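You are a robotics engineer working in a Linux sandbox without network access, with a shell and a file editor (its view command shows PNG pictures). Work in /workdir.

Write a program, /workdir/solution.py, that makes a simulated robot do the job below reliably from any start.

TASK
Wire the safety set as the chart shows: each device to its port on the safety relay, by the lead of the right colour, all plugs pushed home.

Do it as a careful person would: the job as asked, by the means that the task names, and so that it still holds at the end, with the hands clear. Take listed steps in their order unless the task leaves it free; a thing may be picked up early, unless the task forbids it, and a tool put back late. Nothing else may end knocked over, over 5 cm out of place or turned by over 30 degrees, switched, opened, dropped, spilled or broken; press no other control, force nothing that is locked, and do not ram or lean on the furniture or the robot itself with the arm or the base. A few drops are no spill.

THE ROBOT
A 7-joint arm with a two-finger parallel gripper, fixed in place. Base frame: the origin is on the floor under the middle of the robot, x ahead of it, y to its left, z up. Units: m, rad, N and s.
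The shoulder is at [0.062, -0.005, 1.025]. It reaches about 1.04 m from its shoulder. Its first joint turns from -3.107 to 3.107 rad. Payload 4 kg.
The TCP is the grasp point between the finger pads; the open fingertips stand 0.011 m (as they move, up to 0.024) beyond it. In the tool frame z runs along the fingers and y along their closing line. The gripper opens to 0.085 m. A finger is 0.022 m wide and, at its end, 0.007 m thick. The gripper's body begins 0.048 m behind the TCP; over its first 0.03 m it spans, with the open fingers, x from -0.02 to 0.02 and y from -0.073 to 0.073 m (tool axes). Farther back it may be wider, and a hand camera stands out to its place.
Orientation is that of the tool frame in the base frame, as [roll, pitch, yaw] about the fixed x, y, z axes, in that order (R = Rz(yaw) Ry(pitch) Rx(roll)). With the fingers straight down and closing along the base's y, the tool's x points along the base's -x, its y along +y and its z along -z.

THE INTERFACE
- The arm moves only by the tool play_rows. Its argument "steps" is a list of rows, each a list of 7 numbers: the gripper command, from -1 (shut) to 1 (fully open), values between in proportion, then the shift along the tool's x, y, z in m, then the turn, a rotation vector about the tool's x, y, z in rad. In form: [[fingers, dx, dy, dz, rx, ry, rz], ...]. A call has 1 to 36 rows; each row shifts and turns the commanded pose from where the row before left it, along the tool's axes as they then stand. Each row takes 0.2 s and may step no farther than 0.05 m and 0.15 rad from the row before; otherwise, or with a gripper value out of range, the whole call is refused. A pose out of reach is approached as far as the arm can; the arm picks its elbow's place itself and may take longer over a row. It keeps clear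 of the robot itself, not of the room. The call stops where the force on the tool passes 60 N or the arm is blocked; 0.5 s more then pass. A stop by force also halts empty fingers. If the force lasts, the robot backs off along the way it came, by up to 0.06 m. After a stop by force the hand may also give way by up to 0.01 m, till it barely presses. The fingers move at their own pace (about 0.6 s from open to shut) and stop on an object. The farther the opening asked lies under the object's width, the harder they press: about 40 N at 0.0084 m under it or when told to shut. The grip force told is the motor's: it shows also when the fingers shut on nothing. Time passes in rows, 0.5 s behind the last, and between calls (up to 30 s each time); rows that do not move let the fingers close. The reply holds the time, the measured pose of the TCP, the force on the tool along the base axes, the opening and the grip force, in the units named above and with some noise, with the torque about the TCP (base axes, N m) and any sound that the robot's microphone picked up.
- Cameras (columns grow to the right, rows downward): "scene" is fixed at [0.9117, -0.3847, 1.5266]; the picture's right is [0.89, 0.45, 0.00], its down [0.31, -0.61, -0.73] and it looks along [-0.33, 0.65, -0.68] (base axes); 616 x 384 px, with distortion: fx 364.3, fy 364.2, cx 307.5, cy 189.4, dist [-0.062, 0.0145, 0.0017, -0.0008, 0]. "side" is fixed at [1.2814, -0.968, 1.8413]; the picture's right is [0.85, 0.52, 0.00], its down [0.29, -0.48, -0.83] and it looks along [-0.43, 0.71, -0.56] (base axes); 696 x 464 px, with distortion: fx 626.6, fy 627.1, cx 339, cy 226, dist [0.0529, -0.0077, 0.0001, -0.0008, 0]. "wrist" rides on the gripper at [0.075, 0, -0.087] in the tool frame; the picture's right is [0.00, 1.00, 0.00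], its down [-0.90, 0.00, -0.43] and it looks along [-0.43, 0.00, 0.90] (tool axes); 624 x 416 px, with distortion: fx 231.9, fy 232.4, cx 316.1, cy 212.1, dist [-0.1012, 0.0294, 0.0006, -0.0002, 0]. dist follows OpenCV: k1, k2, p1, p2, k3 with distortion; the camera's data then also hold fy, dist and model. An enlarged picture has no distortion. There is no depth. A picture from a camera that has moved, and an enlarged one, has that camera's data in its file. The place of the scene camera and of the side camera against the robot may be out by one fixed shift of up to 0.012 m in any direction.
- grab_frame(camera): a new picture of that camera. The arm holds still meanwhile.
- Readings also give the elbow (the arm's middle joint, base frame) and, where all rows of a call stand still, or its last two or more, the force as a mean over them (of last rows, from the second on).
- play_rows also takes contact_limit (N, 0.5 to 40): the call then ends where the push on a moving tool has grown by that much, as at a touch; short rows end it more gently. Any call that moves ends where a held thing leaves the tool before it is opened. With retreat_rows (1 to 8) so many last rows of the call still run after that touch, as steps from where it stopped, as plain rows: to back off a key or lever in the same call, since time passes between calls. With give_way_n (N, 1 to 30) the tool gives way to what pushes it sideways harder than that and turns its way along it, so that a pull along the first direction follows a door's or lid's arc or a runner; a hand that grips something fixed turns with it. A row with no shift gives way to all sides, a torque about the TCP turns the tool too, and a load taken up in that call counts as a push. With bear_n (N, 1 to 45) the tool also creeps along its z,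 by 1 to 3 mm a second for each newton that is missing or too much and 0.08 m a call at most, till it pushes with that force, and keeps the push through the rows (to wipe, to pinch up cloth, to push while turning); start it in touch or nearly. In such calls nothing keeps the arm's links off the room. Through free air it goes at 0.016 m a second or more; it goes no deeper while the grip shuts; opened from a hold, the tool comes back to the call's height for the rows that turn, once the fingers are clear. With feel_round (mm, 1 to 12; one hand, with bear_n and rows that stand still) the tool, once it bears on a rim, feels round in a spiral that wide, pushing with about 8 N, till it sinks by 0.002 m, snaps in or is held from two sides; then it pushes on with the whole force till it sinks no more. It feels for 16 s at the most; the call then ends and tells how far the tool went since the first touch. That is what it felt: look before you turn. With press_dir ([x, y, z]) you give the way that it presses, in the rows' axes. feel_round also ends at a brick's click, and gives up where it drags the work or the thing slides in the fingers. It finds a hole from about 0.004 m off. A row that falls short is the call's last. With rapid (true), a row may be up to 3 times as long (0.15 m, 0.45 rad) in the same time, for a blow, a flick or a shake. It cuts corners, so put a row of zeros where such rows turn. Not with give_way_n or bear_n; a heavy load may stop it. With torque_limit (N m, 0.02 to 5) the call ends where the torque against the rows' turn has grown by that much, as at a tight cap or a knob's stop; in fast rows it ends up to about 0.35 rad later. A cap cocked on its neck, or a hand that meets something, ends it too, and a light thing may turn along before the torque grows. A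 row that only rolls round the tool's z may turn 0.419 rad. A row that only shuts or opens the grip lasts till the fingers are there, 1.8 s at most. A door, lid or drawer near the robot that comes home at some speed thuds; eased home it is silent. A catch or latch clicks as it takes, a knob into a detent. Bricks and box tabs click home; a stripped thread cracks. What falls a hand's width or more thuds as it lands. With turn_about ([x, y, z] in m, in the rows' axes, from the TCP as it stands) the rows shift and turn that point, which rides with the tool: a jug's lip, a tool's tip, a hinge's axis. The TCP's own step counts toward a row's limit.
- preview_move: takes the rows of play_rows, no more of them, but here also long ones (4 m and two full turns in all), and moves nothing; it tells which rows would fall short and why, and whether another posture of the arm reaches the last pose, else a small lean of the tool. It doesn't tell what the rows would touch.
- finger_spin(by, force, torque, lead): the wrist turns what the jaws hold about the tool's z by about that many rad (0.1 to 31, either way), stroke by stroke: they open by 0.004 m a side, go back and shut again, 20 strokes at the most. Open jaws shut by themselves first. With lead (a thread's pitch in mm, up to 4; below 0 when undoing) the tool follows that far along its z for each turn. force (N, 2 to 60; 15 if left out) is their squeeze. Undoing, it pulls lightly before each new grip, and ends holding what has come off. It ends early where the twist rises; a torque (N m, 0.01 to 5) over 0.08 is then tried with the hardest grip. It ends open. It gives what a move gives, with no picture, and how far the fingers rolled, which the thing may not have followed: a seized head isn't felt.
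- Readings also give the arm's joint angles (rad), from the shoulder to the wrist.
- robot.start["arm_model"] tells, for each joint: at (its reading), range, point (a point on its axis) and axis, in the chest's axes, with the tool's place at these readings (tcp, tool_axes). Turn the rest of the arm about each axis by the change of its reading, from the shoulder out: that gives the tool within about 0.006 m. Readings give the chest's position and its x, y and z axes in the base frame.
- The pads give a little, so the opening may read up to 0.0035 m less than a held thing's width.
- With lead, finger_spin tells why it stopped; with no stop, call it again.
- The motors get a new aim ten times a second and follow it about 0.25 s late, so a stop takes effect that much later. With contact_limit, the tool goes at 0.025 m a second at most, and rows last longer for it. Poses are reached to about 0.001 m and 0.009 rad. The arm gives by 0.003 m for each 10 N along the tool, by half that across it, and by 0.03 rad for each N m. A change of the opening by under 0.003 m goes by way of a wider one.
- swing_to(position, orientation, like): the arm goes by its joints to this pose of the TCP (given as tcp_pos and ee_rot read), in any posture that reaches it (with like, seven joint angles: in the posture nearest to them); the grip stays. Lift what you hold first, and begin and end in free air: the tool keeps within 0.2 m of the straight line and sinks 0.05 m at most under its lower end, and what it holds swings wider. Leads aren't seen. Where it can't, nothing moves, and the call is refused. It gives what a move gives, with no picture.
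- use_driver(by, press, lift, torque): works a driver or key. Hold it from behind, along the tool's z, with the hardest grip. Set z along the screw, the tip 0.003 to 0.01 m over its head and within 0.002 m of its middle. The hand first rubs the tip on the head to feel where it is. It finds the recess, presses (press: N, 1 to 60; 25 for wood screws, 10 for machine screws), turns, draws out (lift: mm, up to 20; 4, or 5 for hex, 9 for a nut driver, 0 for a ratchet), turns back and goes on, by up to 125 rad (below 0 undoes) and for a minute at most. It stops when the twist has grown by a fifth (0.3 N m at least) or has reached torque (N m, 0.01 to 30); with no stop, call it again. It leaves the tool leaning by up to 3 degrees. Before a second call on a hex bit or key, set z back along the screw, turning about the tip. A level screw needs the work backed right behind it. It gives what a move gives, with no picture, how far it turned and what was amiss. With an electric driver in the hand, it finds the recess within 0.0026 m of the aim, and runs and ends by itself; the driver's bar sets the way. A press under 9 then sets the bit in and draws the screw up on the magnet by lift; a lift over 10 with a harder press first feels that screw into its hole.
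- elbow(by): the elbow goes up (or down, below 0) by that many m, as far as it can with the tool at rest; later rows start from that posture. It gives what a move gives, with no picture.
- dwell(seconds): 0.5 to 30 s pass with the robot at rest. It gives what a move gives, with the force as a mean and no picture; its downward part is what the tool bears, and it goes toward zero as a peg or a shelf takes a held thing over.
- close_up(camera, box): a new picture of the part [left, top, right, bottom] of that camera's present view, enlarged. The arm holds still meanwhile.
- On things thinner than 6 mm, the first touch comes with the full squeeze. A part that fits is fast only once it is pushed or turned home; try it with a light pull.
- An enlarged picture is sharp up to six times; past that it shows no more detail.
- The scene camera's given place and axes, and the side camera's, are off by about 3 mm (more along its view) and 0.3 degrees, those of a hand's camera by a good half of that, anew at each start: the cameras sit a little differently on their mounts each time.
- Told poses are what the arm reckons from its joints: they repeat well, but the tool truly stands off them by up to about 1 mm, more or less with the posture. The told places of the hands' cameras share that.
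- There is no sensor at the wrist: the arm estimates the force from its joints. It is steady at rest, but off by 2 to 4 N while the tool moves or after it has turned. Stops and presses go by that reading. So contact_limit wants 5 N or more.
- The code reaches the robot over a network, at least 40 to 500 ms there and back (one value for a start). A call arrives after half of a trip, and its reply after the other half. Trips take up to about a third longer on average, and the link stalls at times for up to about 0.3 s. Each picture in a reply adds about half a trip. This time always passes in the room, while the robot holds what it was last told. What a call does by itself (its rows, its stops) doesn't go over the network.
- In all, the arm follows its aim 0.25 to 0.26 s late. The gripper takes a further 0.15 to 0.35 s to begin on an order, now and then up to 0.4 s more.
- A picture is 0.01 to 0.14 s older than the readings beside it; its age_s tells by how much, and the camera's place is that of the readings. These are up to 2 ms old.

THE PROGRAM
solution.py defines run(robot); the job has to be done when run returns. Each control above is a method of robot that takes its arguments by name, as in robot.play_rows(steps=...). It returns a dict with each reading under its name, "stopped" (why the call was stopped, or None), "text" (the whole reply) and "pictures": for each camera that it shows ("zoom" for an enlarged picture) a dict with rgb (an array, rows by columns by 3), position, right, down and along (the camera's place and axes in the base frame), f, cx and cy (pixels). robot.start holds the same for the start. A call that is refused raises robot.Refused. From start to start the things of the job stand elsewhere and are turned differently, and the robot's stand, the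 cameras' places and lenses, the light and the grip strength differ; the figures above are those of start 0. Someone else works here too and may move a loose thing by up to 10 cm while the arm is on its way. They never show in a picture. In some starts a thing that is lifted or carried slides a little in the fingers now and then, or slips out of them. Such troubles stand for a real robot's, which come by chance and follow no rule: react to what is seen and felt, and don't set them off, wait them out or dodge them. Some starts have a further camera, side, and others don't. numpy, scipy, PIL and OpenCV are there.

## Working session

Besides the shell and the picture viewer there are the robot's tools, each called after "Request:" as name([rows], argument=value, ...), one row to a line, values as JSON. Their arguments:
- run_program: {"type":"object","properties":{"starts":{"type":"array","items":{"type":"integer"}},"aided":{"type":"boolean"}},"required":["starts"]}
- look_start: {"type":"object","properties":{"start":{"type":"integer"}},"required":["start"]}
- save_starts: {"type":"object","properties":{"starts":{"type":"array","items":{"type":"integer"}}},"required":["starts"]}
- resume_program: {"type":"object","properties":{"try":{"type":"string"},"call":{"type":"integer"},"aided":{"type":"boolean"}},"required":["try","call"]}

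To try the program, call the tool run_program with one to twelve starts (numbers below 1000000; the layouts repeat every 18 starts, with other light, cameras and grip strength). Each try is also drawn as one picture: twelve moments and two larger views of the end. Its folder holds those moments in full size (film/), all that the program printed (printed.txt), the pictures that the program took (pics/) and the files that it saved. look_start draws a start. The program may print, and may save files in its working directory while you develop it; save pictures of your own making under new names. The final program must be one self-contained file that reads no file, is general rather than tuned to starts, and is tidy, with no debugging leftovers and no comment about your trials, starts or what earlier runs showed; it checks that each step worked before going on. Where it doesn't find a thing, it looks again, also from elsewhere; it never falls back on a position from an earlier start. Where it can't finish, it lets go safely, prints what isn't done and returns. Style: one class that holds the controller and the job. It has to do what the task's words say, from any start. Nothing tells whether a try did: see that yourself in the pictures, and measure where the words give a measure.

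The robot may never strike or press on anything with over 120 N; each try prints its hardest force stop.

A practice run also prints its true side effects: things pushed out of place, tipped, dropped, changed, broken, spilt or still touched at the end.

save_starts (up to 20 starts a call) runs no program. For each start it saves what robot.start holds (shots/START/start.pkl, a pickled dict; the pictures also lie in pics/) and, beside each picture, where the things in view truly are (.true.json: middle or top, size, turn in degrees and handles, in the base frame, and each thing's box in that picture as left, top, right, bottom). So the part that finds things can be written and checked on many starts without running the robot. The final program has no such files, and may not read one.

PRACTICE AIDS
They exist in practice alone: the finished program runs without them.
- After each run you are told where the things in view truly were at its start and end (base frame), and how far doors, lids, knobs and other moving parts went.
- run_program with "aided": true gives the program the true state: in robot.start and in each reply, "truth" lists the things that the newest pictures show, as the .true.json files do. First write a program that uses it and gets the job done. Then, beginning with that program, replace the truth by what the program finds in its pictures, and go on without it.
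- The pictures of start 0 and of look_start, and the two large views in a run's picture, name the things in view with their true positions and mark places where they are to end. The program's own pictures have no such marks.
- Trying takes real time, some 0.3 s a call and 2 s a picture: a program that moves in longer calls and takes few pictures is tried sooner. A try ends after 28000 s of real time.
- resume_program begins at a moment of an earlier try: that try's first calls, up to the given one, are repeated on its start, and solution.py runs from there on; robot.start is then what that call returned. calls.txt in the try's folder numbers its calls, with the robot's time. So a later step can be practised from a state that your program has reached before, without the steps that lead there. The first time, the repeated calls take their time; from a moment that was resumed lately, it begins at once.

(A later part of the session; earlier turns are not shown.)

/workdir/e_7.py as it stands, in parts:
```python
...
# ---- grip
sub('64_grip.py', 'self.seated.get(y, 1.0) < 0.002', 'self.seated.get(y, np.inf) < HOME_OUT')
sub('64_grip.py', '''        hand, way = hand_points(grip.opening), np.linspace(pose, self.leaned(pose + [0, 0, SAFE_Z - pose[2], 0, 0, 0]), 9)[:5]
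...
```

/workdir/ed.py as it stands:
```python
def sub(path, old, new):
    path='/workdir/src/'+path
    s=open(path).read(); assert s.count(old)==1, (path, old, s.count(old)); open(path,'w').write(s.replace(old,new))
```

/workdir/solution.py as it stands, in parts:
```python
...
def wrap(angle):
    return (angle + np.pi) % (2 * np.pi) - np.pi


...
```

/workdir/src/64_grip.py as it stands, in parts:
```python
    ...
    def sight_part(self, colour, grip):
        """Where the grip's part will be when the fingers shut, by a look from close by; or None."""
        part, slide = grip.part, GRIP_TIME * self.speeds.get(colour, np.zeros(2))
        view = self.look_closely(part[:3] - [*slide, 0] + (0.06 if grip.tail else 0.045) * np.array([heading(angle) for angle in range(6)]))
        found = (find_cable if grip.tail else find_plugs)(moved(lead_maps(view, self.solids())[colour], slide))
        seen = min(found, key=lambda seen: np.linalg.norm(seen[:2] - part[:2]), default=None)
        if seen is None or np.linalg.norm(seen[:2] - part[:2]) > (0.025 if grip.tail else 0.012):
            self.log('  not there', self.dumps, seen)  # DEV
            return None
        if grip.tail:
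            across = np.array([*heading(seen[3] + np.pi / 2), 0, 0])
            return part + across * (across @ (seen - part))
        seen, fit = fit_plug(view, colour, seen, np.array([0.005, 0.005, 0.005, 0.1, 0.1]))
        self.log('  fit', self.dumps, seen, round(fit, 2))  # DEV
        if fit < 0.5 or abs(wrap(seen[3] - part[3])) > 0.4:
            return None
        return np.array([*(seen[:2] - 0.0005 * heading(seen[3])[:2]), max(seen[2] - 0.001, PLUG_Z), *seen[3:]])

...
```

View /workdir/runs/029_start116/film.png

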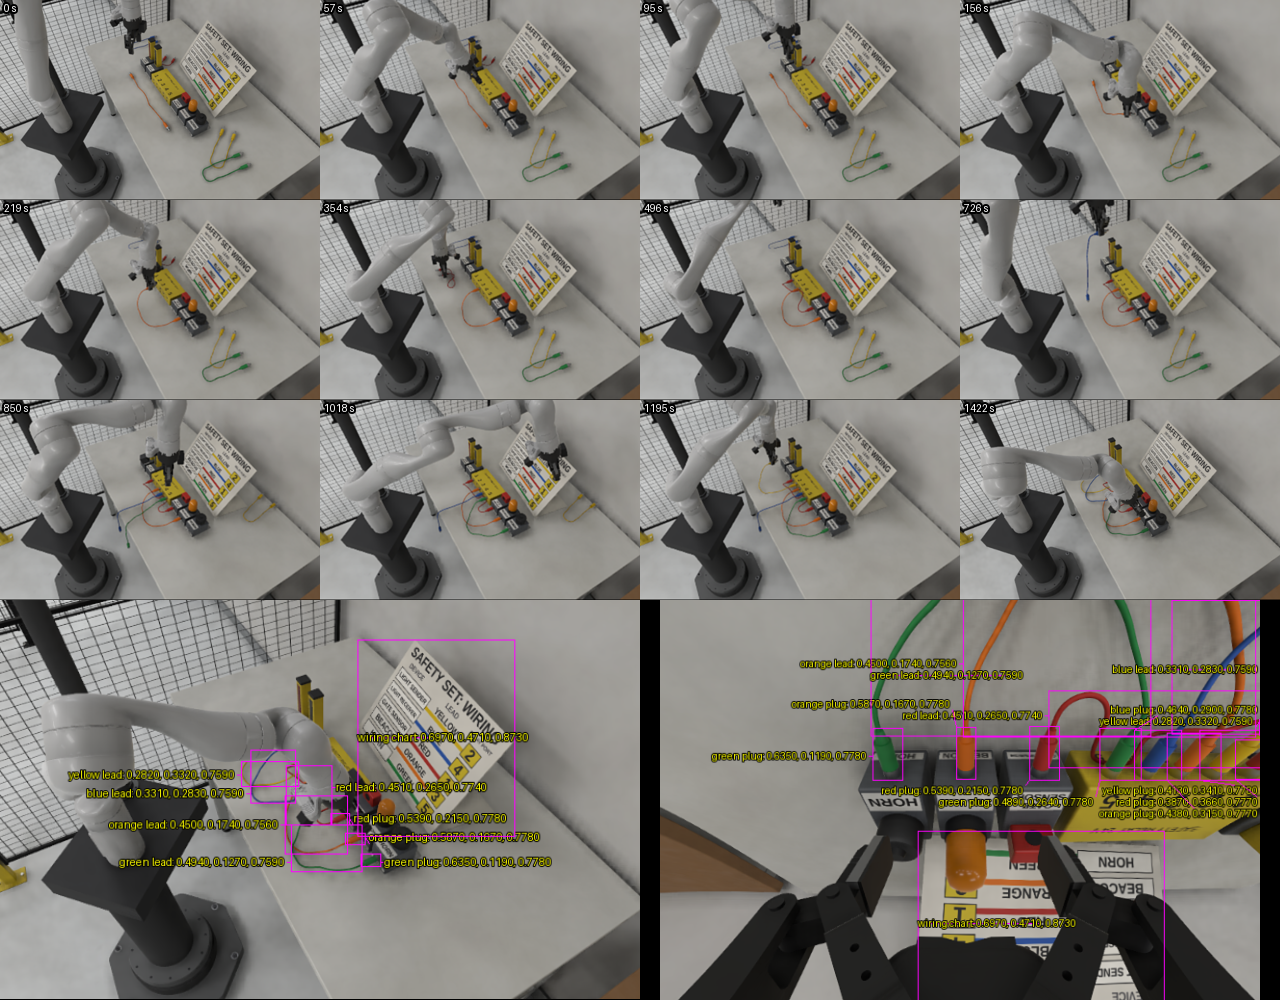

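```bash
cd /workdir && cat src/20_rack.py src/30_chart.py; grep -h "^  fit" runs/02[2-8]_start*/log.txt | python3 -c "
import sys,re,numpy as np
A=[]
for l in sys.stdin:
    m=re.search(r'\[(.*)\] (\S+)',l); A.append(list(map(float,m.group(1).split()))+[float(m.group(2))])
A=np.array(A); print(len(A))
np.set_printoptions(precision=4,suppress=True)
for i,n in ((2,'z'),(4,'pitch'),(5,'fit')): print(n,np.percentile(A[:,i],[0,1,5,50,95,99,100]))
print(A[(A[:,5]<0.75)|(abs(A[:,4])>0.2)|(A[:,2]<0.005)|(A[:,2]>0.013)])
"
```

```text
# ---------------------------------------------------------------- the rack

def relay_outline(view, top_z):
    """Middle, length and long direction of the relay's yellow top, were it at height top_z."""
    step = 0.002
    points = grid([-1.1, -1.1, top_z], [step, 0, 0], [0, step, 0], 1100, 1100)
    mask = cv2.morphologyEx(colour_mask(sample(view, points), "yellow", 0.5), cv2.MORPH_CLOSE, disc(3))
    count, labels = cv2.connectedComponents(cv2.morphologyEx(mask, cv2.MORPH_OPEN, disc(13)))
    best = None
    for label in range(1, count):
        blob = cv2.dilate((labels == label).astype(np.uint8), disc(6)) & mask
        middle, sides, angle = cv2.minAreaRect(np.argwhere(blob).astype(np.float32))
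        length, width = max(sides) * step, min(sides) * step
        if 0.14 < length < 0.30 and 0.35 < width / length < 0.8 and (best is None or blob.sum() > best[0]):
            along = np.radians(angle) + (np.pi / 2 if sides[1] > sides[0] else 0)
            best = (blob.sum(), np.array([-1.1 + middle[0] * step, -1.1 + middle[1] * step, top_z]), length, along)
    return best and best[1:]


def find_socket(view, y, reach=0.012):
    """Pixel place of the empty socket (dark hole, bright rim) near y on the rack's face, or None."""
    step, half = 0.00025, 30
    count = int(reach / step) + half
    points = grid([0, y + count * step, SOCKET_Z + count * step], [0, 0, -step], [0, -step, 0], 2 * count + 1, 2 * count + 1)
    patch = sample(view, points)
    radius = np.hypot(*np.mgrid[-half:half + 1, -half:half + 1]) * step
    hole, rim = radius < 0.0040, np.abs(radius - 0.0050) < 0.0004
    face = (radius > 0.0060) & (radius < 0.0075)
    lightness = np.log(cv2.GaussianBlur(patch.mean(2), (0, 0), 1.0) + 0.03)

    def mean(image, zone):
        return cv2.filter2D(image, -1, (zone / zone.sum()).astype(np.float32))[half:-half, half:-half]

    def spread(zone):
        return np.sqrt(np.maximum(mean(lightness ** 2, zone) - mean(lightness, zone) ** 2, 0))

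    score = mean(lightness, rim) + 0.5 * mean(lightness, face) - 1.5 * mean(lightness, hole)
    score -= 2 * spread(face) + spread(hole)
    i, j = np.unravel_index(np.argmax(score), score.shape)
    if score[i, j] < 0.15 or min(i, j) == 0 or max(i, j) == len(score) - 1:
        return None
    return project(view, points[i + half, j + half])


def fit_rack(sightings, height_known):
    """The rack's shift and turn, and the hand camera's shift on its mount, that best explain sightings of the sockets.

    A sighting is (view, socket's y, pixel). Without a known height the camera is taken to sit right.
    """
    def misses(p):
        return np.array([np.cross(turn_z(p[3]) @ [0, y, SOCKET_Z] + p[:3] - view["eye"] - view["tool_axes"] @ p[4:], rays(view, pixel))
                         for view, y, pixel in sightings])

    held_still = np.array([0, 0, 100, 0, 0.1, 0.1, 0.1] if height_known else [0, 0, 0, 0, 100, 100, 100])
    p = least_squares(lambda p: np.append(misses(p), held_still * p), np.zeros(7), loss="soft_l1", f_scale=0.001, x_scale=0.001).x
    return p[:3], p[3], p[4:], np.linalg.norm(misses(p), axis=1)


# ---------------------------------------------------------------- the chart

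def on_chart(pose, across, up):
    """Points of the chart, across from its middle and up from its foot; pose is its foot's x, y and yaw."""
    x, y, yaw = (np.asarray(value)[..., None] for value in pose)
    back = up * np.cos(CHART_LEAN)
    return np.stack(np.broadcast_arrays(x + back * np.cos(yaw) + across * np.sin(yaw),
                                        y + back * np.sin(yaw) - across * np.cos(yaw), up * np.sin(CHART_LEAN)), -1)


def chart_corners(pose):
    """Corners of the board and of the ground that it and its prop stand on."""
    across = CHART_WIDTH / 2 * np.array([-1, 1, -1, 1, -1, 1])
    corners = on_chart(pose, across, CHART_HEIGHT * np.array([0, 0, 1, 1, 1.33, 1.33]))
    corners[4:, 2] = 0
    return corners


def chart_patch(view, pose, left, right, low, high, step=0.0005):
    across, up = np.meshgrid(np.arange(left, right, step), np.arange(high, low, -step))
    return sample(view, on_chart(pose, across.ravel(), up.ravel()).reshape(*up.shape, 3))


def find_chart(view, near=None):
    """The chart's pose and how well its number squares and bars fit the picture."""
    yellow = colour_mask(view["rgb"], "yellow").astype(np.float32)
    coloured = np.maximum.reduce([colour_mask(view["rgb"], colour) for colour in HUES]).astype(np.float32)
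    squares = [(u, v + dv) for v in CHART_ROWS for u in (0.133, 0.172) for dv in (-0.011, 0.0, 0.011)]
    bars = [(u, v - 0.008) for v in CHART_ROWS for u in np.linspace(*CHART_BAR, 6)]
    plain = [(u, v + dv) for v in CHART_ROWS for u, dv in ((0.186, 0), (0.119, 0.008), (-0.03, 0.008), (-0.05, -0.008), (0.15, 0.0222))]

    def fit(poses, images):
        means = [sample(view, on_chart(poses.T, *np.transpose(points)), image).mean(1)
                 for points, image in zip((squares, bars, plain), images)]
        return (means[0] + means[1]) / 2 - means[2]

    if near is None:
        poses = np.mgrid[0.10:0.34:0.01, -0.36:0.30:0.008, -0.6:0.61:0.06].reshape(3, -1).T
        images = [cv2.GaussianBlur(image, (0, 0), 2.0) for image in (yellow, coloured, coloured)]
        near = poses[np.argmax(np.concatenate([fit(part, images) for part in np.array_split(poses, 4)]))]
    images = [cv2.GaussianBlur(image, (0, 0), view["f"] / 200) for image in (yellow, coloured, coloured)]
    best = minimize(lambda pose: -fit(pose[None], images)[0], near, method="Nelder-Mead",
                    options={"initial_simplex": near + np.vstack([np.zeros(3), np.diag([0.006, 0.006, 0.04])])})
    return best.x, -best.fun


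def likeness(print_patch, label_patch, scales):
    """How well the lettering of a label on the rack shows up, at one of the scales, in a patch of the chart."""
    target, label = print_patch.max(2), cv2.GaussianBlur(label_patch.max(2), (0, 0), 1.0)
    ink = np.argwhere(label < (np.percentile(label, 3) + np.percentile(label, 90)) / 2)
    (top, left), (bottom, right) = np.maximum(np.percentile(ink, [0.5, 99.5], axis=0).astype(int) + [[-4], [5]], 0)
    templates = [cv2.resize(label[top:bottom, left:right], None, fx=scale, fy=scale) for scale in scales]
    return max([cv2.matchTemplate(target, template, cv2.TM_CCOEFF_NORMED).max() for template in templates
                if np.all(np.less(template.shape, target.shape))], default=0.0)


def pair_off(scores):
    """For each row, the column that it goes with; None where the pairing is in doubt."""
    rows, columns = linear_sum_assignment(-np.array(scores))
    self_log(np.round(np.array(scores, float), 2).tolist())  # DEV
    return columns if np.sum(np.argmax(scores, 1) == columns) >= len(rows) - 1 else None


def read_chart(view, pose, face_views):
    """(colour, port's y, device's y) for each row of the chart, matched with the rack's own labels; or None."""
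    def rack_patch(y, corner, down, height, half_width, step=0.0002):
        nearest = face_views[min(face_views, key=lambda at: abs(at - y))]
        return sample(nearest, grid(np.add(corner, [0, y + half_width, 0]), np.multiply(down, step), [0, -step, 0],
                                    int(height / step), int(2 * half_width / step)))

    labels = [rack_patch(y, [0, 0, 0.0168], [0, 0, -1], 0.0096, 0.025) for y in DEVICE_Y]
    digits = [rack_patch(y, [0.031, 0, 0.06], [-1, 0, 0], 0.028, 0.012) for y in PORT_Y]
    names = [chart_patch(view, pose, *CHART_NAME, v - 0.022, v + 0.022) for v in CHART_ROWS]
    numbers = [chart_patch(view, pose, *CHART_NUMBER, v - 0.022, v + 0.022) for v in CHART_ROWS]
    bars = [chart_patch(view, pose, *CHART_BAR, v - 0.011, v - 0.005) for v in CHART_ROWS]
    colours = pair_off([[colour_mask(bar, colour).mean() for colour in HUES] for bar in bars])
    ports = pair_off([[likeness(number, digit, np.geomspace(0.45, 0.8, 12)) for digit in digits] for number in numbers])
    devices = pair_off([[likeness(name, label, np.geomspace(0.8, 1.5, 40)) for label in labels] for name in names])
    global DBG; DBG = labels, digits, names, numbers  # DEV
    if colours is None or ports is None or devices is None:
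        return None
    return [(list(HUES)[c], PORT_Y[p], DEVICE_Y[d]) for c, p, d in zip(colours, ports, devices)]


393
z [0.0039 0.0048 0.007  0.0079 0.0091 0.0111 0.0169]
pitch [-0.4319 -0.0735  0.0065  0.0196  0.2162  0.3464  0.4222]
fit [0.59  0.68  0.786 1.    1.    1.    1.   ]
[[-0.2282  0.3687  0.007  -3.0056 -0.2515  0.88  ]
 [-0.2271  0.0641  0.0075  3.0761 -0.2409  0.88  ]
 [ 0.2601  0.3935  0.0074  0.7988  0.0306  0.59  ]
 [ 0.1677 -0.3282  0.0085  0.4599  0.246   0.73  ]
 [ 0.002  -0.4679  0.0069 -0.3306  0.3406  0.77  ]
 [ 0.1527 -0.401   0.0102 -0.2456  0.3168  0.69  ]
 [ 0.1563  0.3875  0.0086 -0.0849  0.2371  0.79  ]
 [ 0.1356 -0.3739  0.0044 -0.2351  0.3437  0.86  ]
 [ 0.1673  0.3422  0.0048  0.1736  0.4222  0.94  ]
 [ 0.0562  0.4318  0.0111  0.2807  0.2104  0.68  ]
 [-0.0257 -0.3919  0.0137 -0.1913  0.1142  0.86  ]
 [ 0.1486 -0.3836  0.0056 -0.2779  0.2084  0.91  ]
 [-0.0623  0.1135  0.0099  1.3423  0.3196  0.7   ]
 [ 0.158   0.3884  0.0046 -0.0856  0.3761  0.93  ]
 [ 0.188  -0.3779  0.0105  0.2832  0.2828  0.78  ]
 [ 0.1643  0.3426  0.0095  0.1652  0.2248  0.74  ]
 [ 0.0547  0.4319  0.0106  0.2927  0.281   0.73  ]
 [ 0.0024 -0.468   0.0061 -0.3151  0.2315  0.95  ]
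 [-0.1197 -0.3931  0.0156  0.5878  0.1447  0.88  ]
 [ 0.158   0.3884  0.0046 -0.0849  0.3675  0.95  ]
 [ 0.1846  0.4004  0.0063 -0.0912  0.3457  0.84  ]
 [ 0.0031 -0.4678  0.0091 -0.3259  0.1814  0.68  ]
 [ 0.1845  0.4007  0.0095 -0.0818  0.0771  0.74  ]
 [-0.0936  0.0982  0.0169  1.1616  0.1226  0.64  ]
 [ 0.0016 -0.4675  0.0091 -0.322   0.2972  0.75  ]
 [ 0.0015 -0.4679  0.0067 -0.3183  0.3545  0.78  ]
 [-0.2295 -0.1788  0.01   -2.9419 -0.4319  0.83  ]
 [ 0.1883 -0.378   0.0086  0.2728  0.2751  0.81  ]
 [ 0.0302 -0.4868  0.0101 -0.4367  0.2779  0.68  ]
 [-0.0482 -0.1422  0.0107 -1.4906  0.2533  0.72  ]
 [ 0.1595  0.3876  0.0039 -0.0867  0.2909  0.91  ]]
```

```bash
cd /workdir && for s in 75 74 86 82 88 90; do echo "== $s"; W=200 ./L 28 $s; done
```

```text
== 75
 TOUCH
102 orange: pick(-0.07,0.14,1.6 c-0.2) #30 first(-0.1 -0.21 1.0 0.2) h-0.9 push-0.4
179 orange: pick(-0.09,0.10,1.2 c-1.0) #42 second(0.0) h-0.9 push-0.5
236 red: pick(0.18,0.29,0.2 o22 t0.3 c1.0) #54 fit0.79 first(-0.1 -0.142 1.0 0.03) h-1.1 push3.6(no snap) push1.0
320 red: pick(-0.10,0.01,0.6 cable0.109 c-1.0) ~3.1 ~2.8 ~8.1 ~14.9 h-1. second(0.072) h-1.3 push-0.8
397 blue: pick(0.06,0.43,0.3 t0.1 c1.0) #79 first(-0.1 -0.036 1.0 0.0) h0.6 push-1.1
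463 blue: pick(-0.08,0.14,0.7 cable0.064 c-1.0) ~2.5 ~14.9 h11.2 ~14.3 h-1.2 second(0.142) h-1.7 push-0.7
524 yellow: pick(-0.03,-0.39,0.0 c1.0) #101 first(-0.1 0.036 1.0 0.0) h1. push-0.7
584 yellow: pick(-0.10,0.18,0.4 cable0.144 c-1.0) ~3.1 ~3.1 ~2.8 ~14.9 h19.3 ~14.9 h0.5 second(0.212) h0.1 push-0.9
647 green: pick(0.14,-0.48,0.6 o22 t0.3 c-1.0) #119 first(-0.1 -0.072 -1.0 0.0) h-1.9 push-1.0
705 green: pick(-0.10,-0.23,5.6 cable0.099 c1.0) ~3.1 ~2.5 ~14.9 h22.7 ~14.9 h1. second(-0.278) h1.2 push-0.6 END 784.7 [] {'orange': (0), 'red': (0), 'blue': (0), 'yellow': (0),
== 74
 TOUCH
86 orange: pick(-0.11,0.20,1.5 c-0.0) #28 first(-0.1 -0.21 1.0 0.02) h-0. push-0.7
155 orange: NOGRIP pull(-0.21) !!174  heard: pop first(-0.12 0.0 -1.0 0.06) h-0.4 push-0.5
219 orange: pick(-0.15,-0.31,-1.5 c1.0) #47 second(-0.21) h0.1 push-0.8
267 red: pick(0.17,0.31,0.1 c1.0) #57 first(-0.1 -0.142 1.0 0.0) h0.5 push-0.2
330 red: pick(-0.08,-0.06,6.2 cable0.059 c-1.0) ~8.4 ~8.1 ~14.7 h8.2 ~14.7 h3.7 second(0.072) h4.1 push-0.9
391 blue: pick(-0.03,0.39,-0.0 c1.0) #79 first(-0.1 -0.036 1.0 0.0) h0.3 push-0.5
442 blue: pick(-0.11,0.22,1.0 c-1.0) #87 second(0.142) h0.2 push-0.6
482 yellow: pick(0.19,-0.38,0.3 t0.2 c1.0) #95 first(-0.1 0.036 1.0 0.0) h-0.3 push-0.3
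537 yellow: pick(-0.10,0.18,0.6 cable0.124 c-1.0) ~3.6 ~3.3 ~2.7 ~14.7 h11.6 ~14.7 h18.8 ~14.4 h12.6 ~14.7 h10.1 ~14.7 h12.6 ~14.7 h6.9 second(0.212) h6.3 push-1.0
613 green: pick(0.11,-0.46,-0.3 t0.1 c-0.9) #117 first(-0.1 -0.072 -1.0 0.0) h0.1 push-0.7
662 green: pick(-0.09,-0.23,5.6 t0.1 cable0.124 c1.0) ~3.3 ~3.3 ~2.7 ~14.7 h0.2 second(-0.278) h0.4 push-0.5 END 733.7 [] {'orange': (1), 'red': (0), 'blue': (0), 'yellow': (0),
== 86
 TOUCH
86 orange: pick(-0.16,0.22,1.8 c-0.1) #28 first(-0.1 -0.21 1.0 0.39) h-1.1 push-0.6
157 orange: pick(-0.11,0.10,1.2 c-1.0) #38 second(0.0) h-0.2 push-0.2
205 red: pick(-0.05,0.33,0.7 c-1.0) #48 first(-0.1 0.072 -1.0 0.88) h-0.8 push-0.6
269 red: pick(-0.10,-0.21,-1.1 o24 c0.0 SHALLOW) #58 second(-0.142) h0.1 push-0.4
321 blue: pick(0.02,0.40,-0.4 c1.0) #68 first(-0.1 -0.036 1.0 0.0) h1. push-0.9
373 blue: pick(-0.07,0.15,0.9 cable0.129 c-1.0) ~3.6 ~3.6 ~2.9 ~14.9 h1.3 second(0.142) h0.4 push-0.6
428 yellow: pick(0.13,-0.41,-0.1 o22 t0.4 c1.0) #85 first(-0.1 0.036 1.0 0.0) h-1.2 TOUCH push9.1(no snap) h-0.2 park([-0.12 0.41] -0.2 2.57) regrip TOUCH h-1.6 first(-0.1 0.036 1.0 0.45) h-2. push-0.
554 yellow: pick(-0.08,0.28,1.1 c-0.8) #96 second(0.212) h0.2 push-0.5
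599 green: pick(-0.07,-0.45,0.3 c-1.0) #104 first(-0.1 -0.072 -1.0 0.0) h-0. push-0.2
647 green: pick(-0.09,-0.23,5.9 cable0.144 c1.0) ~~ ~8.9 ~15.6 h-16.1 ~14.9 h0.9 second(-0.278) h1.1 push-0.8 END 727.0 [] {'orange': (0), 'red': (0), 'blue': (0), 'yellow': (0),
== 82
 TOUCH
95 orange: pick(-0.10,-0.28,-1.6 c-0.0) #28 first(-0.1 -0.21 1.0 0.34) h1.7 push-1.2
164 orange: pick(-0.11,0.10,1.3 c-1.0) #38 second(0.0) h-1.5 push-0.8
217 red: pick(-0.06,0.27,0.1 cable0.059 c1.0) ~2.4 ~14.8 h7.2 ~14.8 h12.6 ~14.8 h11.6 ~14.8 h4. first(-0.1 -0.142 1.0 0.0) h4.1 push-0.9
306 red: pick(-0.11,0.11,1.3 c-0.5) #62 second(0.072) h-0.1 push-0.7
357 blue: pick(0.02,0.33,5.8 cable0.144 c1.0) ~~ ~6.9 ~2.4 park([-0.14 0.41] 0.0 2.0)
462 blue: pick(-0.17,0.43,2.4 c-1.0) #80 first(-0.1 -0.036 1.0 1.0) h0.2 push-1.2
530 blue: pick(-0.14,0.28,1.5 c-1.0) #88 second(0.142) h-0.8 push-0.6
580 yellow: pick(0.01,-0.40,0.1 c1.0) #96 first(-0.1 0.036 1.0 0.0) h0.4 push-0.5
638 yellow: NOGRIP pull(0.036) !!658  heard: pop first(-0.1 0.036 1.0 0.45) h-0.1 push-0.6
698 yellow: NOGRIP pull(0.036) !!719  heard: pop first(-0.1 0.036 1.0 0.9) h0.9 push-0.8
758 yellow: pick(-0.10,0.18,0.5 cable0.129 c-1.0) ~3.2 ~3.2 ~2.4 ~14.8 h8.1 ~14.8 h2.4 second(0.212) h2.1 push-0.5
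819 green: pick(0.04,-0.47,0.2 c-1.0) #128 first(-0.1 -0.072 -1.0 0.0) h0.2 push-0.5
869 green: pick(-0.09,-0.23,5.8 cable0.144 c1.0) ~~ ~2.4 ~14.4 h-0.1 second(-0.278) h0.6 push-1.1 END 951.6 [] {'orange': (0), 'red': (0), 'blue': (1), 'yellow': (2),
== 88
 TOUCH
105 orange: pick(-0.15,-0.20,-1.9 c-0.2) #32 first(-0.1 -0.21 1.0 0.46) h-0.9 push-1.1 slide#41red:[0.0063,0.0005]
179 red: pick(0.11,0.36,0.3 o38 cable0.134 c-1.0) ~~ ~3.3 ~2.6 park([-0.1 0.29] 0.2 2.61)
281 orange: NOGRIP pull(-0.21) !!299  heard: pop first(-0.09 -0.21 1.0 0.8) h-0.3 push-0.5
351 orange: pick(-0.11,0.10,1.3 c-1.0) #63 second(0.0) h1.3 push0.2
406 red: pick(-0.13,0.26,-2.3 c1.0) #75 first(-0.14 -0.142 1.0 0.22) h-0.4 push-0.4
495 red: pick(-0.12,0.11,1.5 c0.1) #87 second(0.072) h1.6 push-0.4
558 blue: pick(0.06,0.42,0.5 c1.0) #99 first(-0.1 -0.036 1.0 0.0) h0.9 push-1.0
624 blue: pick(-0.10,0.22,1.3 c-0.4) #109 second(0.142) h1.5 push-0.7
674 yellow: pick(-0.04,-0.39,0.4 c1.0) #119 first(-0.1 0.036 1.0 0.0) h1.5 push-0.6
733 yellow: pick(-0.10,0.18,0.4 cable0.144 c-1.0) ~~ ~2.6 ~14.9 h-2.5 second(0.212) h-1.6 push-0.5
795 green: pick(0.03,-0.49,-0.5 t0.1 c-1.0) #136 fit0.68 first(-0.1 -0.072 -1.0 0.0) h-2.3 push0.1
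848 green: pick(-0.09,-0.24,5.6 t0.1 cable0.094 c1.0) ~3.6 ~2.6 ~15.2 h13.3 ~14.9 h-0.1 second(-0.278) h-0.8 push-1.2 END 927.0 [] {'orange': (1), 'red': (1), 'blue': (0), 'yellow': (0),
== 90
 TOUCH [[0.0, 0.0, 0.77, 0.0, 0.0], [0.0, 0.0, 0.0, 0.0, 0.92], [1.0, 0.0, 0.0, 0.0, 0.0], [0.0, 1.0, 0.0,  [[0.49, 0.99, 0.67, 0.56, 0.53], [0.79, 0.53, 0.53, 0.99, 0.42], [0.99, 0.45, 0.62, 0.68, 0.
110 orange: pick(-0.05,-0.15,-1.5 o22 t0.2 c0.2) #30 fit0.72 first(-0.1 -0.21 1.0 0.0) h-1.5 push0.4
186 orange: pick(-0.12,0.10,1.4 c-1.0) #42 second(0.0) h0.5 push-0.9
247 red: pick(0.04,0.29,4.6 t0.1 cable-0.192 lie-5.1) park([-0.1 0.11] 1.57 1.54)
320 red: pick(-0.12,0.29,2.5 c1.0) #66 first(-0.1 -0.142 1.0 0.0) h-1.2 push-0.1
408 red: pick(-0.08,0.14,1.7 c1.0) #78 second(0.072) h-0.3 push-0.5
469 blue: pick(0.16,0.39,-0.1 t0.3 c1.0) #90 first(-0.1 -0.036 1.0 0.0) h-2.3 push-1.0
536 blue: pick(-0.10,0.22,1.3 c-0.5) #100 second(0.142) h-0.7 push-0.6
590 yellow: pick(-0.06,-0.36,-0.6 c1.0) #110 first(-0.1 0.036 1.0 0.0) h0.6 push-0.9
649 yellow: pick(-0.08,0.21,0.8 cable0.059 c-1.0) ~8.1 ~14.3 h3. second(0.212) h2.8 push-1.1
703 green: pick(0.08,-0.44,0.5 o22 c-1.0) #127 first(-0.1 -0.072 -1.0 0.0) h0.1 push-0.7
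755 green: NOGRIP pull(-0.072) !!775  heard: pop first(-0.1 -0.072 -1.0 0.45) h0.7 push-0.6
809 green: pick(-0.07,-0.32,-1.1 c0.8) #138 second(-0.278) h-0.3 push-0.7 END 877.4 [] {'orange': (0), 'red': (1), 'blue': (0), 'yellow': (0),
```

```bash
cd /workdir && python3 - <<'E'
from ed import sub
sub('64_grip.py', "if fit < 0.5 or abs(wrap(seen[3] - part[3])) > 0.4:", "if fit < 0.5 or abs(wrap(seen[3] - part[3])) > 0.4 or abs(seen[4]) > 0.6:")
E
./build.sh final; python3 chk.py 130 | head -70; wc -l solution.py; cat chk.py | head -50
```

```text
unused local y0 in box_corners
unused local y1 in box_corners
unused local top in box_corners
unused local p in misses
unused local poses in fit
unused local target in likeness
unused local top in likeness
unused local left in likeness
unused local bottom in likeness
unused local right in likeness
unused local view in read_chart
unused local pose in read_chart
unused local rack_patch in read_chart
unused local labels in read_chart
unused local digits in read_chart
unused local bar in read_chart
unused local number in read_chart
unused local name in read_chart
unused local lead_map in loose_trail
unused local coloured in fit_plug
unused local bright in fit_plug
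unused local seen in sliding_lead
unused local landings in find_grip
unused local drop in lay_out
unused local first in connect_second
unused local y in connect_second
unused local turn in connect_second
unused globals set()
undefined attrs set()
unused set()
long lines [(232, 135), (269, 136), (391, 133), (392, 133), (413, 134), (460, 153), (462, 131), (468, 144), (478, 143), (489, 138), (497, 131), (540, 136), (731, 133), (867, 132), (876, 150), (902, 131), (1019, 141), (1035, 134), (1039, 136), (1040, 139), (1043, 145), (1054, 140), (1078, 131), (1352, 135)]
1407 solution.py
# undefined / unused names in solution.py
import ast, builtins, re, sys, symtable
src = open('solution.py').read()
tree = ast.parse(src)
top = symtable.symtable(src, 's', 'exec')
glob = {s.get_name() for s in top.get_symbols() if s.is_assigned() or s.is_imported() or s.is_namespace()}
used = set()
def walk(t):
    for s in t.get_symbols():
        if s.is_referenced() and (s.is_global() or t is top):
            used.add(s.get_name())
            if s.get_name() not in glob and not hasattr(builtins, s.get_name()): print('undefined', s.get_name(), 'in', t.get_name())
        if t.get_type() == 'function' and s.is_local() and not s.is_referenced() and s.get_name() not in ('_', 'self', '.0'):
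            def inner(t): return any(s.get_name() in [x.get_name() for x in c.get_symbols() if x.is_free()] or inner(c) for c in t.get_children())
            if not inner(t): print('unused local', s.get_name(), 'in', t.get_name())
    for c in t.get_children(): walk(c)
walk(top)
print('unused globals', glob - used - {'run'})
cls = [n for n in tree.body if isinstance(n, ast.ClassDef)][0]
methods = {n.name for n in cls.body if isinstance(n, ast.FunctionDef)}
attrs = [(n.attr, type(n.ctx).__name__) for n in ast.walk(cls) if isinstance(n, ast.Attribute) and isinstance(n.value, ast.Name) and n.value.id == 'self']
stored = {a for a, c in attrs if c == 'Store'}; loaded = {a for a, c in attrs if c == 'Load'}
print('undefined attrs', loaded - stored - methods)
print('unused', (stored | methods) - loaded - {'__init__', 'run'})
print('long lines', [(i + 1, len(l)) for i, l in enumerate(src.split('\n')) if len(l) > int(sys.argv[1] if len(sys.argv) > 1 else 160)])
```

```bash
cd /workdir && grep -n '.\{127,\}' src/*.py | grep -v '# DEV' | grep -v _dev | awk -F: '{l=$0; sub(/^[^:]*:[^:]*:/,"",l); if (length(l)>125) print $1":"$2":"length(l)": "l}' | cut -c1-200 | wc -l; grep -n '.\{131,\}' src/*.py | grep -v '# DEV' | grep -v _dev | cut -c1-200; cat ed.py
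```

```text
34
src/20_rack.py:51:        return np.array([np.cross(turn_z(p[3]) @ [0, y, SOCKET_Z] + p[:3] - view["eye"] - view["tool_axes"] @ p[4:], rays(view, pixel))
src/30_chart.py:30:    plain = [(u, v + dv) for v in CHART_ROWS for u, dv in ((0.186, 0), (0.119, 0.008), (-0.03, 0.008), (-0.05, -0.008), (0.15, 0.0222))]
src/40_leads.py:70:            tries = np.stack(np.meshgrid(x + shift * np.arange(-3, 4), y + shift * np.arange(-3, 4), yaw + turns), -1).reshape(-1, 3)
src/40_leads.py:71:            scores = sum(weight * map_at(soft, around(tries, tries[:, 2], along, across)).mean(1) for weight, along, across in zones)
src/40_leads.py:92:                stretches.append(np.array([*(near.mean(0) / 1000 + BENCH[::2]), CABLE_RADIUS, np.arctan2(*directions[::-1, 1]), 0.0]))
src/40_leads.py:139:            + [((at, radius, turn - 55), (at, radius, turn + 55)) for at, radius, turn in ((BODY_END, body, 0), (NUT_END, nut, 0), (PIN_END, pin, tip))])
src/40_leads.py:141:    return pose[:3] + along * axis + radius * (np.cos(np.radians(angle)) * near + np.sin(np.radians(angle)) * np.cross(axis, near))
src/40_leads.py:147:    coloured, bright = (cv2.GaussianBlur(image, (0, 0), max(0.7, 0.00015 * scale)) for image in (tint(view["rgb"], colour), view["rgb"].max(2)))
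src/40_leads.py:157:        slopes = [np.gradient(cv2.remap(coloured if line < 7 else bright, at, None, cv2.INTER_LINEAR, borderMode=cv2.BORDER_REPLICATE), axis=1)
src/40_leads.py:168:        pose = least_squares(lambda p: np.append(np.arcsinh(misses(p)), 2 * np.arcsinh((p - guess) / spread / 2)), pose, x_scale=spread).x
src/40_leads.py:177:    profiles = sample(view, edge[:, None] - outs[:, None] * heading(0.0), cv2.GaussianBlur(tint(view["rgb"], colour), (0, 0), 1.0))
src/40_leads.py:220:    own, others = (sum(map_at(clutter, around(part, part[3], along, side * across)).reshape(len(across), -1).sum(1) for side in (-1, 1))
src/60_class.py:112:        pose[:3] += max(0.0, np.interp(pose[2], (0.25, 0.31, 0.35, 0.45), (0.15, 0.25, 0.31, 0.39)) - self.distance(pose)) * outwards
src/62_find.py:39:        sightings = [(view, at, find_socket(view, at, 0.014)) for y, view in views for at in PORT_Y + DEVICE_Y if abs(at - y) < 0.1]
src/62_find.py:49:        self.face_views = {y: dict(view, eye=(view["eye"] + view["tool_axes"] @ mount_shift - shift) @ turn_z(turn), axes=view["axes"] @ turn_z(turn))
src/62_find.py:76:        outlooks = ((0.0, 0.0, 0.0), (0.03, -1.1, 0.0), (0.16, 0.0, 0.42), (0.0, 0.0, 0.42), (-0.20, 0.0, 0.42), (-0.03, 1.1, 0.0))
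src/64_grip.py:102:        return all(np.all(points[:, 2] > map_at(heights, points) - 0.002) for points in (at[:3] + hand @ tool_axes(*at[3:]).T for at in way))
src/64_grip.py:118:        others = clutter_map(moved(self.in_sight[other], REACH_TIME * self.speeds.get(other, 0)) for other in HUES if other != colour)
src/64_grip.py:122:            holds = [hold for hold in cable_holds(tethered_trail(own, y), own, others, PLUG_OPENING) if not leads_to_socket(hold[1], y)]
src/64_grip.py:123:            return self.best_grip([*plug_grips(plugs, own, others), *shallow_grips(plugs), *reeling_grips(holds, middle_of(own))], [0.004])
src/64_grip.py:126:        options = [(cost + 0.6, grip) for cost, grip in reeling_grips(holds, middle_of(own))] + [*plug_grips(plugs * (not sliding), own, others)]
src/64_grip.py:137:        view = self.look_closely(part[:3] - [*slide, 0] + (0.06 if grip.tail else 0.045) * np.array([heading(angle) for angle in range(6)]))
src/64_grip.py:164:            if grip.tail > 0 and self.reel_in(colour, grip.opening) or (self.holds_any() if self.hold.tail else self.holds_plug()):
src/66_wire.py:220:        stirs = any(nearness[self.maps[other] > 0].max() > 0.5 and self.distance(self.place(other)) > self.distance(self.place(colour))
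def sub(path, old, new):
    path='/workdir/src/'+path
    s=open(path).read(); assert s.count(old)==1, (path, old, s.count(old)); open(path,'w').write(s.replace(old,new))
```

```bash
cd /workdir && python3 -c "import black" 2>&1 | tail -1; python3 -c "import autopep8" 2>&1 | tail -1; cp -r src /tmp/src_before_wrap; grep -n '.\{121,\}' src/*.py | grep -v '# DEV' | grep -v _dev | wc -l;  grep -n '.\{121,130\}$' src/*.py | grep -v '# DEV' | grep -v _dev | awk '{l=$0; sub(/^[^:]*:[^:]*:/,"",l); if (length(l)<=130) print}' | cut -c5-200
```

```text
ModuleNotFoundError: No module named 'black'
ModuleNotFoundError: No module named 'autopep8'
54
20_rack.py:24:    points = grid([0, y + count * step, SOCKET_Z + count * step], [0, 0, -step], [0, -step, 0], 2 * count + 1, 2 * count + 1)
20_rack.py:55:    p = least_squares(lambda p: np.append(misses(p), held_still * p), np.zeros(7), loss="soft_l1", f_scale=0.001, x_scale=0.001).x
40_leads.py:102:        scores = map_at(soft, around(place, yaw + turns, [-0.005, -0.008, -0.012], [0.0])).mean(1) - 0.15 * np.abs(turns)
40_leads.py:174:    """How far the plug of that colour stands out of the socket at y, by its body's front edge; infinite if it isn't there."""
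40_leads.py:200:        spans = [np.linspace(low, high, int((high - low) / 0.012) + 2) for low, high in ((x0, x1), (-half, half), (z0, z1))]
40_leads.py:248:    """To which side of a part its lead curls back by itself, from -1 (right) to 1 (left), by where the lead's middle is."""
40_leads.py:272:        steps = sorted((step for step in trail if np.linalg.norm(step.place - stretch[:2]) < 0.005), key=lambda step: step.length)
40_leads.py:290:        if step and 0.04 < step.length < LONGEST_TAIL and np.cos(step.yaw - part[3]) > 0 and opening > LEAST_PLUG_OPENING:
60_class.py:102:        aside = np.cos(ELBOW_SWING) * heading(bearing, rise + np.pi / 2) + np.sin(ELBOW_SWING) * heading(bearing - np.pi / 2)
60_class.py:114:        options = (pose + [0, 0, 0, 0, *side * lean * outwards[:2]] for lean in np.arange(0, 1.2, 0.02) for side in (1, -1))
60_class.py:161:        """By what angle the elbow is swung to the right round the arm's line, and how high over that line it can get."""
60_class.py:200:        for point, axis, change in zip(np.array(model["point"]), np.array(model["axis"]), np.subtract(joints, model["at"])):
62_find.py:24:        facing = along + np.pi / 2 if abs(wrap(along + np.pi / 2 - self.bearing(middle))) < np.pi / 2 else along - np.pi / 2
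62_find.py:62:        spots = [self.pose([x, y, FINGERTIP], 0.0) for x in np.arange(-0.06, -0.2, -0.02) for y in np.arange(-0.14, 0.15, 0.02)]
64_grip.py:6:        return [box_corners(box) for box in (*RACK_BOXES, *plugs)] + ([] if self.chart is None else [chart_corners(self.chart)])
64_grip.py:42:        """Maps the leads from where the hand is; keeps and returns the maps of those sought at the spot or seen whole."""
64_grip.py:46:            if lead_map.sum() > 400 if sought else lead_map.sum() > 2500 and np.linalg.norm(middle_of(lead_map) - spot) < 0.3:
64_grip.py:99:        hand, way = hand_points(grip.opening), [*np.linspace(pose, self.leaned(pose + [0, 0, SAFE_Z - pose[2], 0, 0, 0]), 9)[:5]]
64_grip.py:109:                if sum(np.linalg.norm(grip.part[:2] - bad) < 0.012 for bad in self.bad_grips) < 2 and self.fits(grip, heights):
64_grip.py:179:            found = fit_plug(view, colour, guess + shift * ahead, np.array([0.006, 0.006, 0.0006, 0.03, 0.015]), held=True)
64_grip.py:190:        rows = [(0.0, (up - ahead) / 2)] * 2 + [(opening, 0 * up), (opening, ahead - up), (opening, 0 * up)] + [(0.0, 0 * up)] * 3
66_wire.py:23:        return (self.go(np.array([min(above[0], LANDING_X), *above[1:]]), above, way[0], step=0.045, gently=True, still=3)
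66_wire.py:38:        """Lays the held lead out where it has room to splay, to curl up and to slide on, well away from the bench's edge."""
66_wire.py:42:        nearness, crowded, heights = self.nearness(colour), height_map(self.solids(), 0.025), height_map(self.solids(), 0.015)
66_wire.py:45:        for x, y, yaw in product(np.arange(-0.14, 0.05, 0.02), np.arange(-0.52, 0.47, 0.03), np.linspace(-0.5, 0.5, 17) * np.pi):
66_wire.py:50:                cost = map_at(nearness, strip).max() + map_at(nearness, fan).mean() + 2 * np.mean(map_at(crowded, fan) > 0)
66_wire.py:51:                cost += 20 * overhang(fan, 0.04) + 3 * overhang(run_out, 0.04) + self.distance(end) + self.distance(run_out)
66_wire.py:67:        spot = min(spots, key=lambda spot: map_at(nearness, spot) + 3 * abs(spot[0] - LANDING_X) + 2 * (not self.reaches(spot)))
66_wire.py:80:                near = map_at(nearness, [[x, first + side * (LAID_LENGTH + beyond)] for beyond in np.arange(-0.03, 0.17, 0.01)])
66_wire.py:189:        plug_in, lay_down = (self.connect_second, self.lay_aside) if self.filled(colour) else (self.connect_first, self.park)
```

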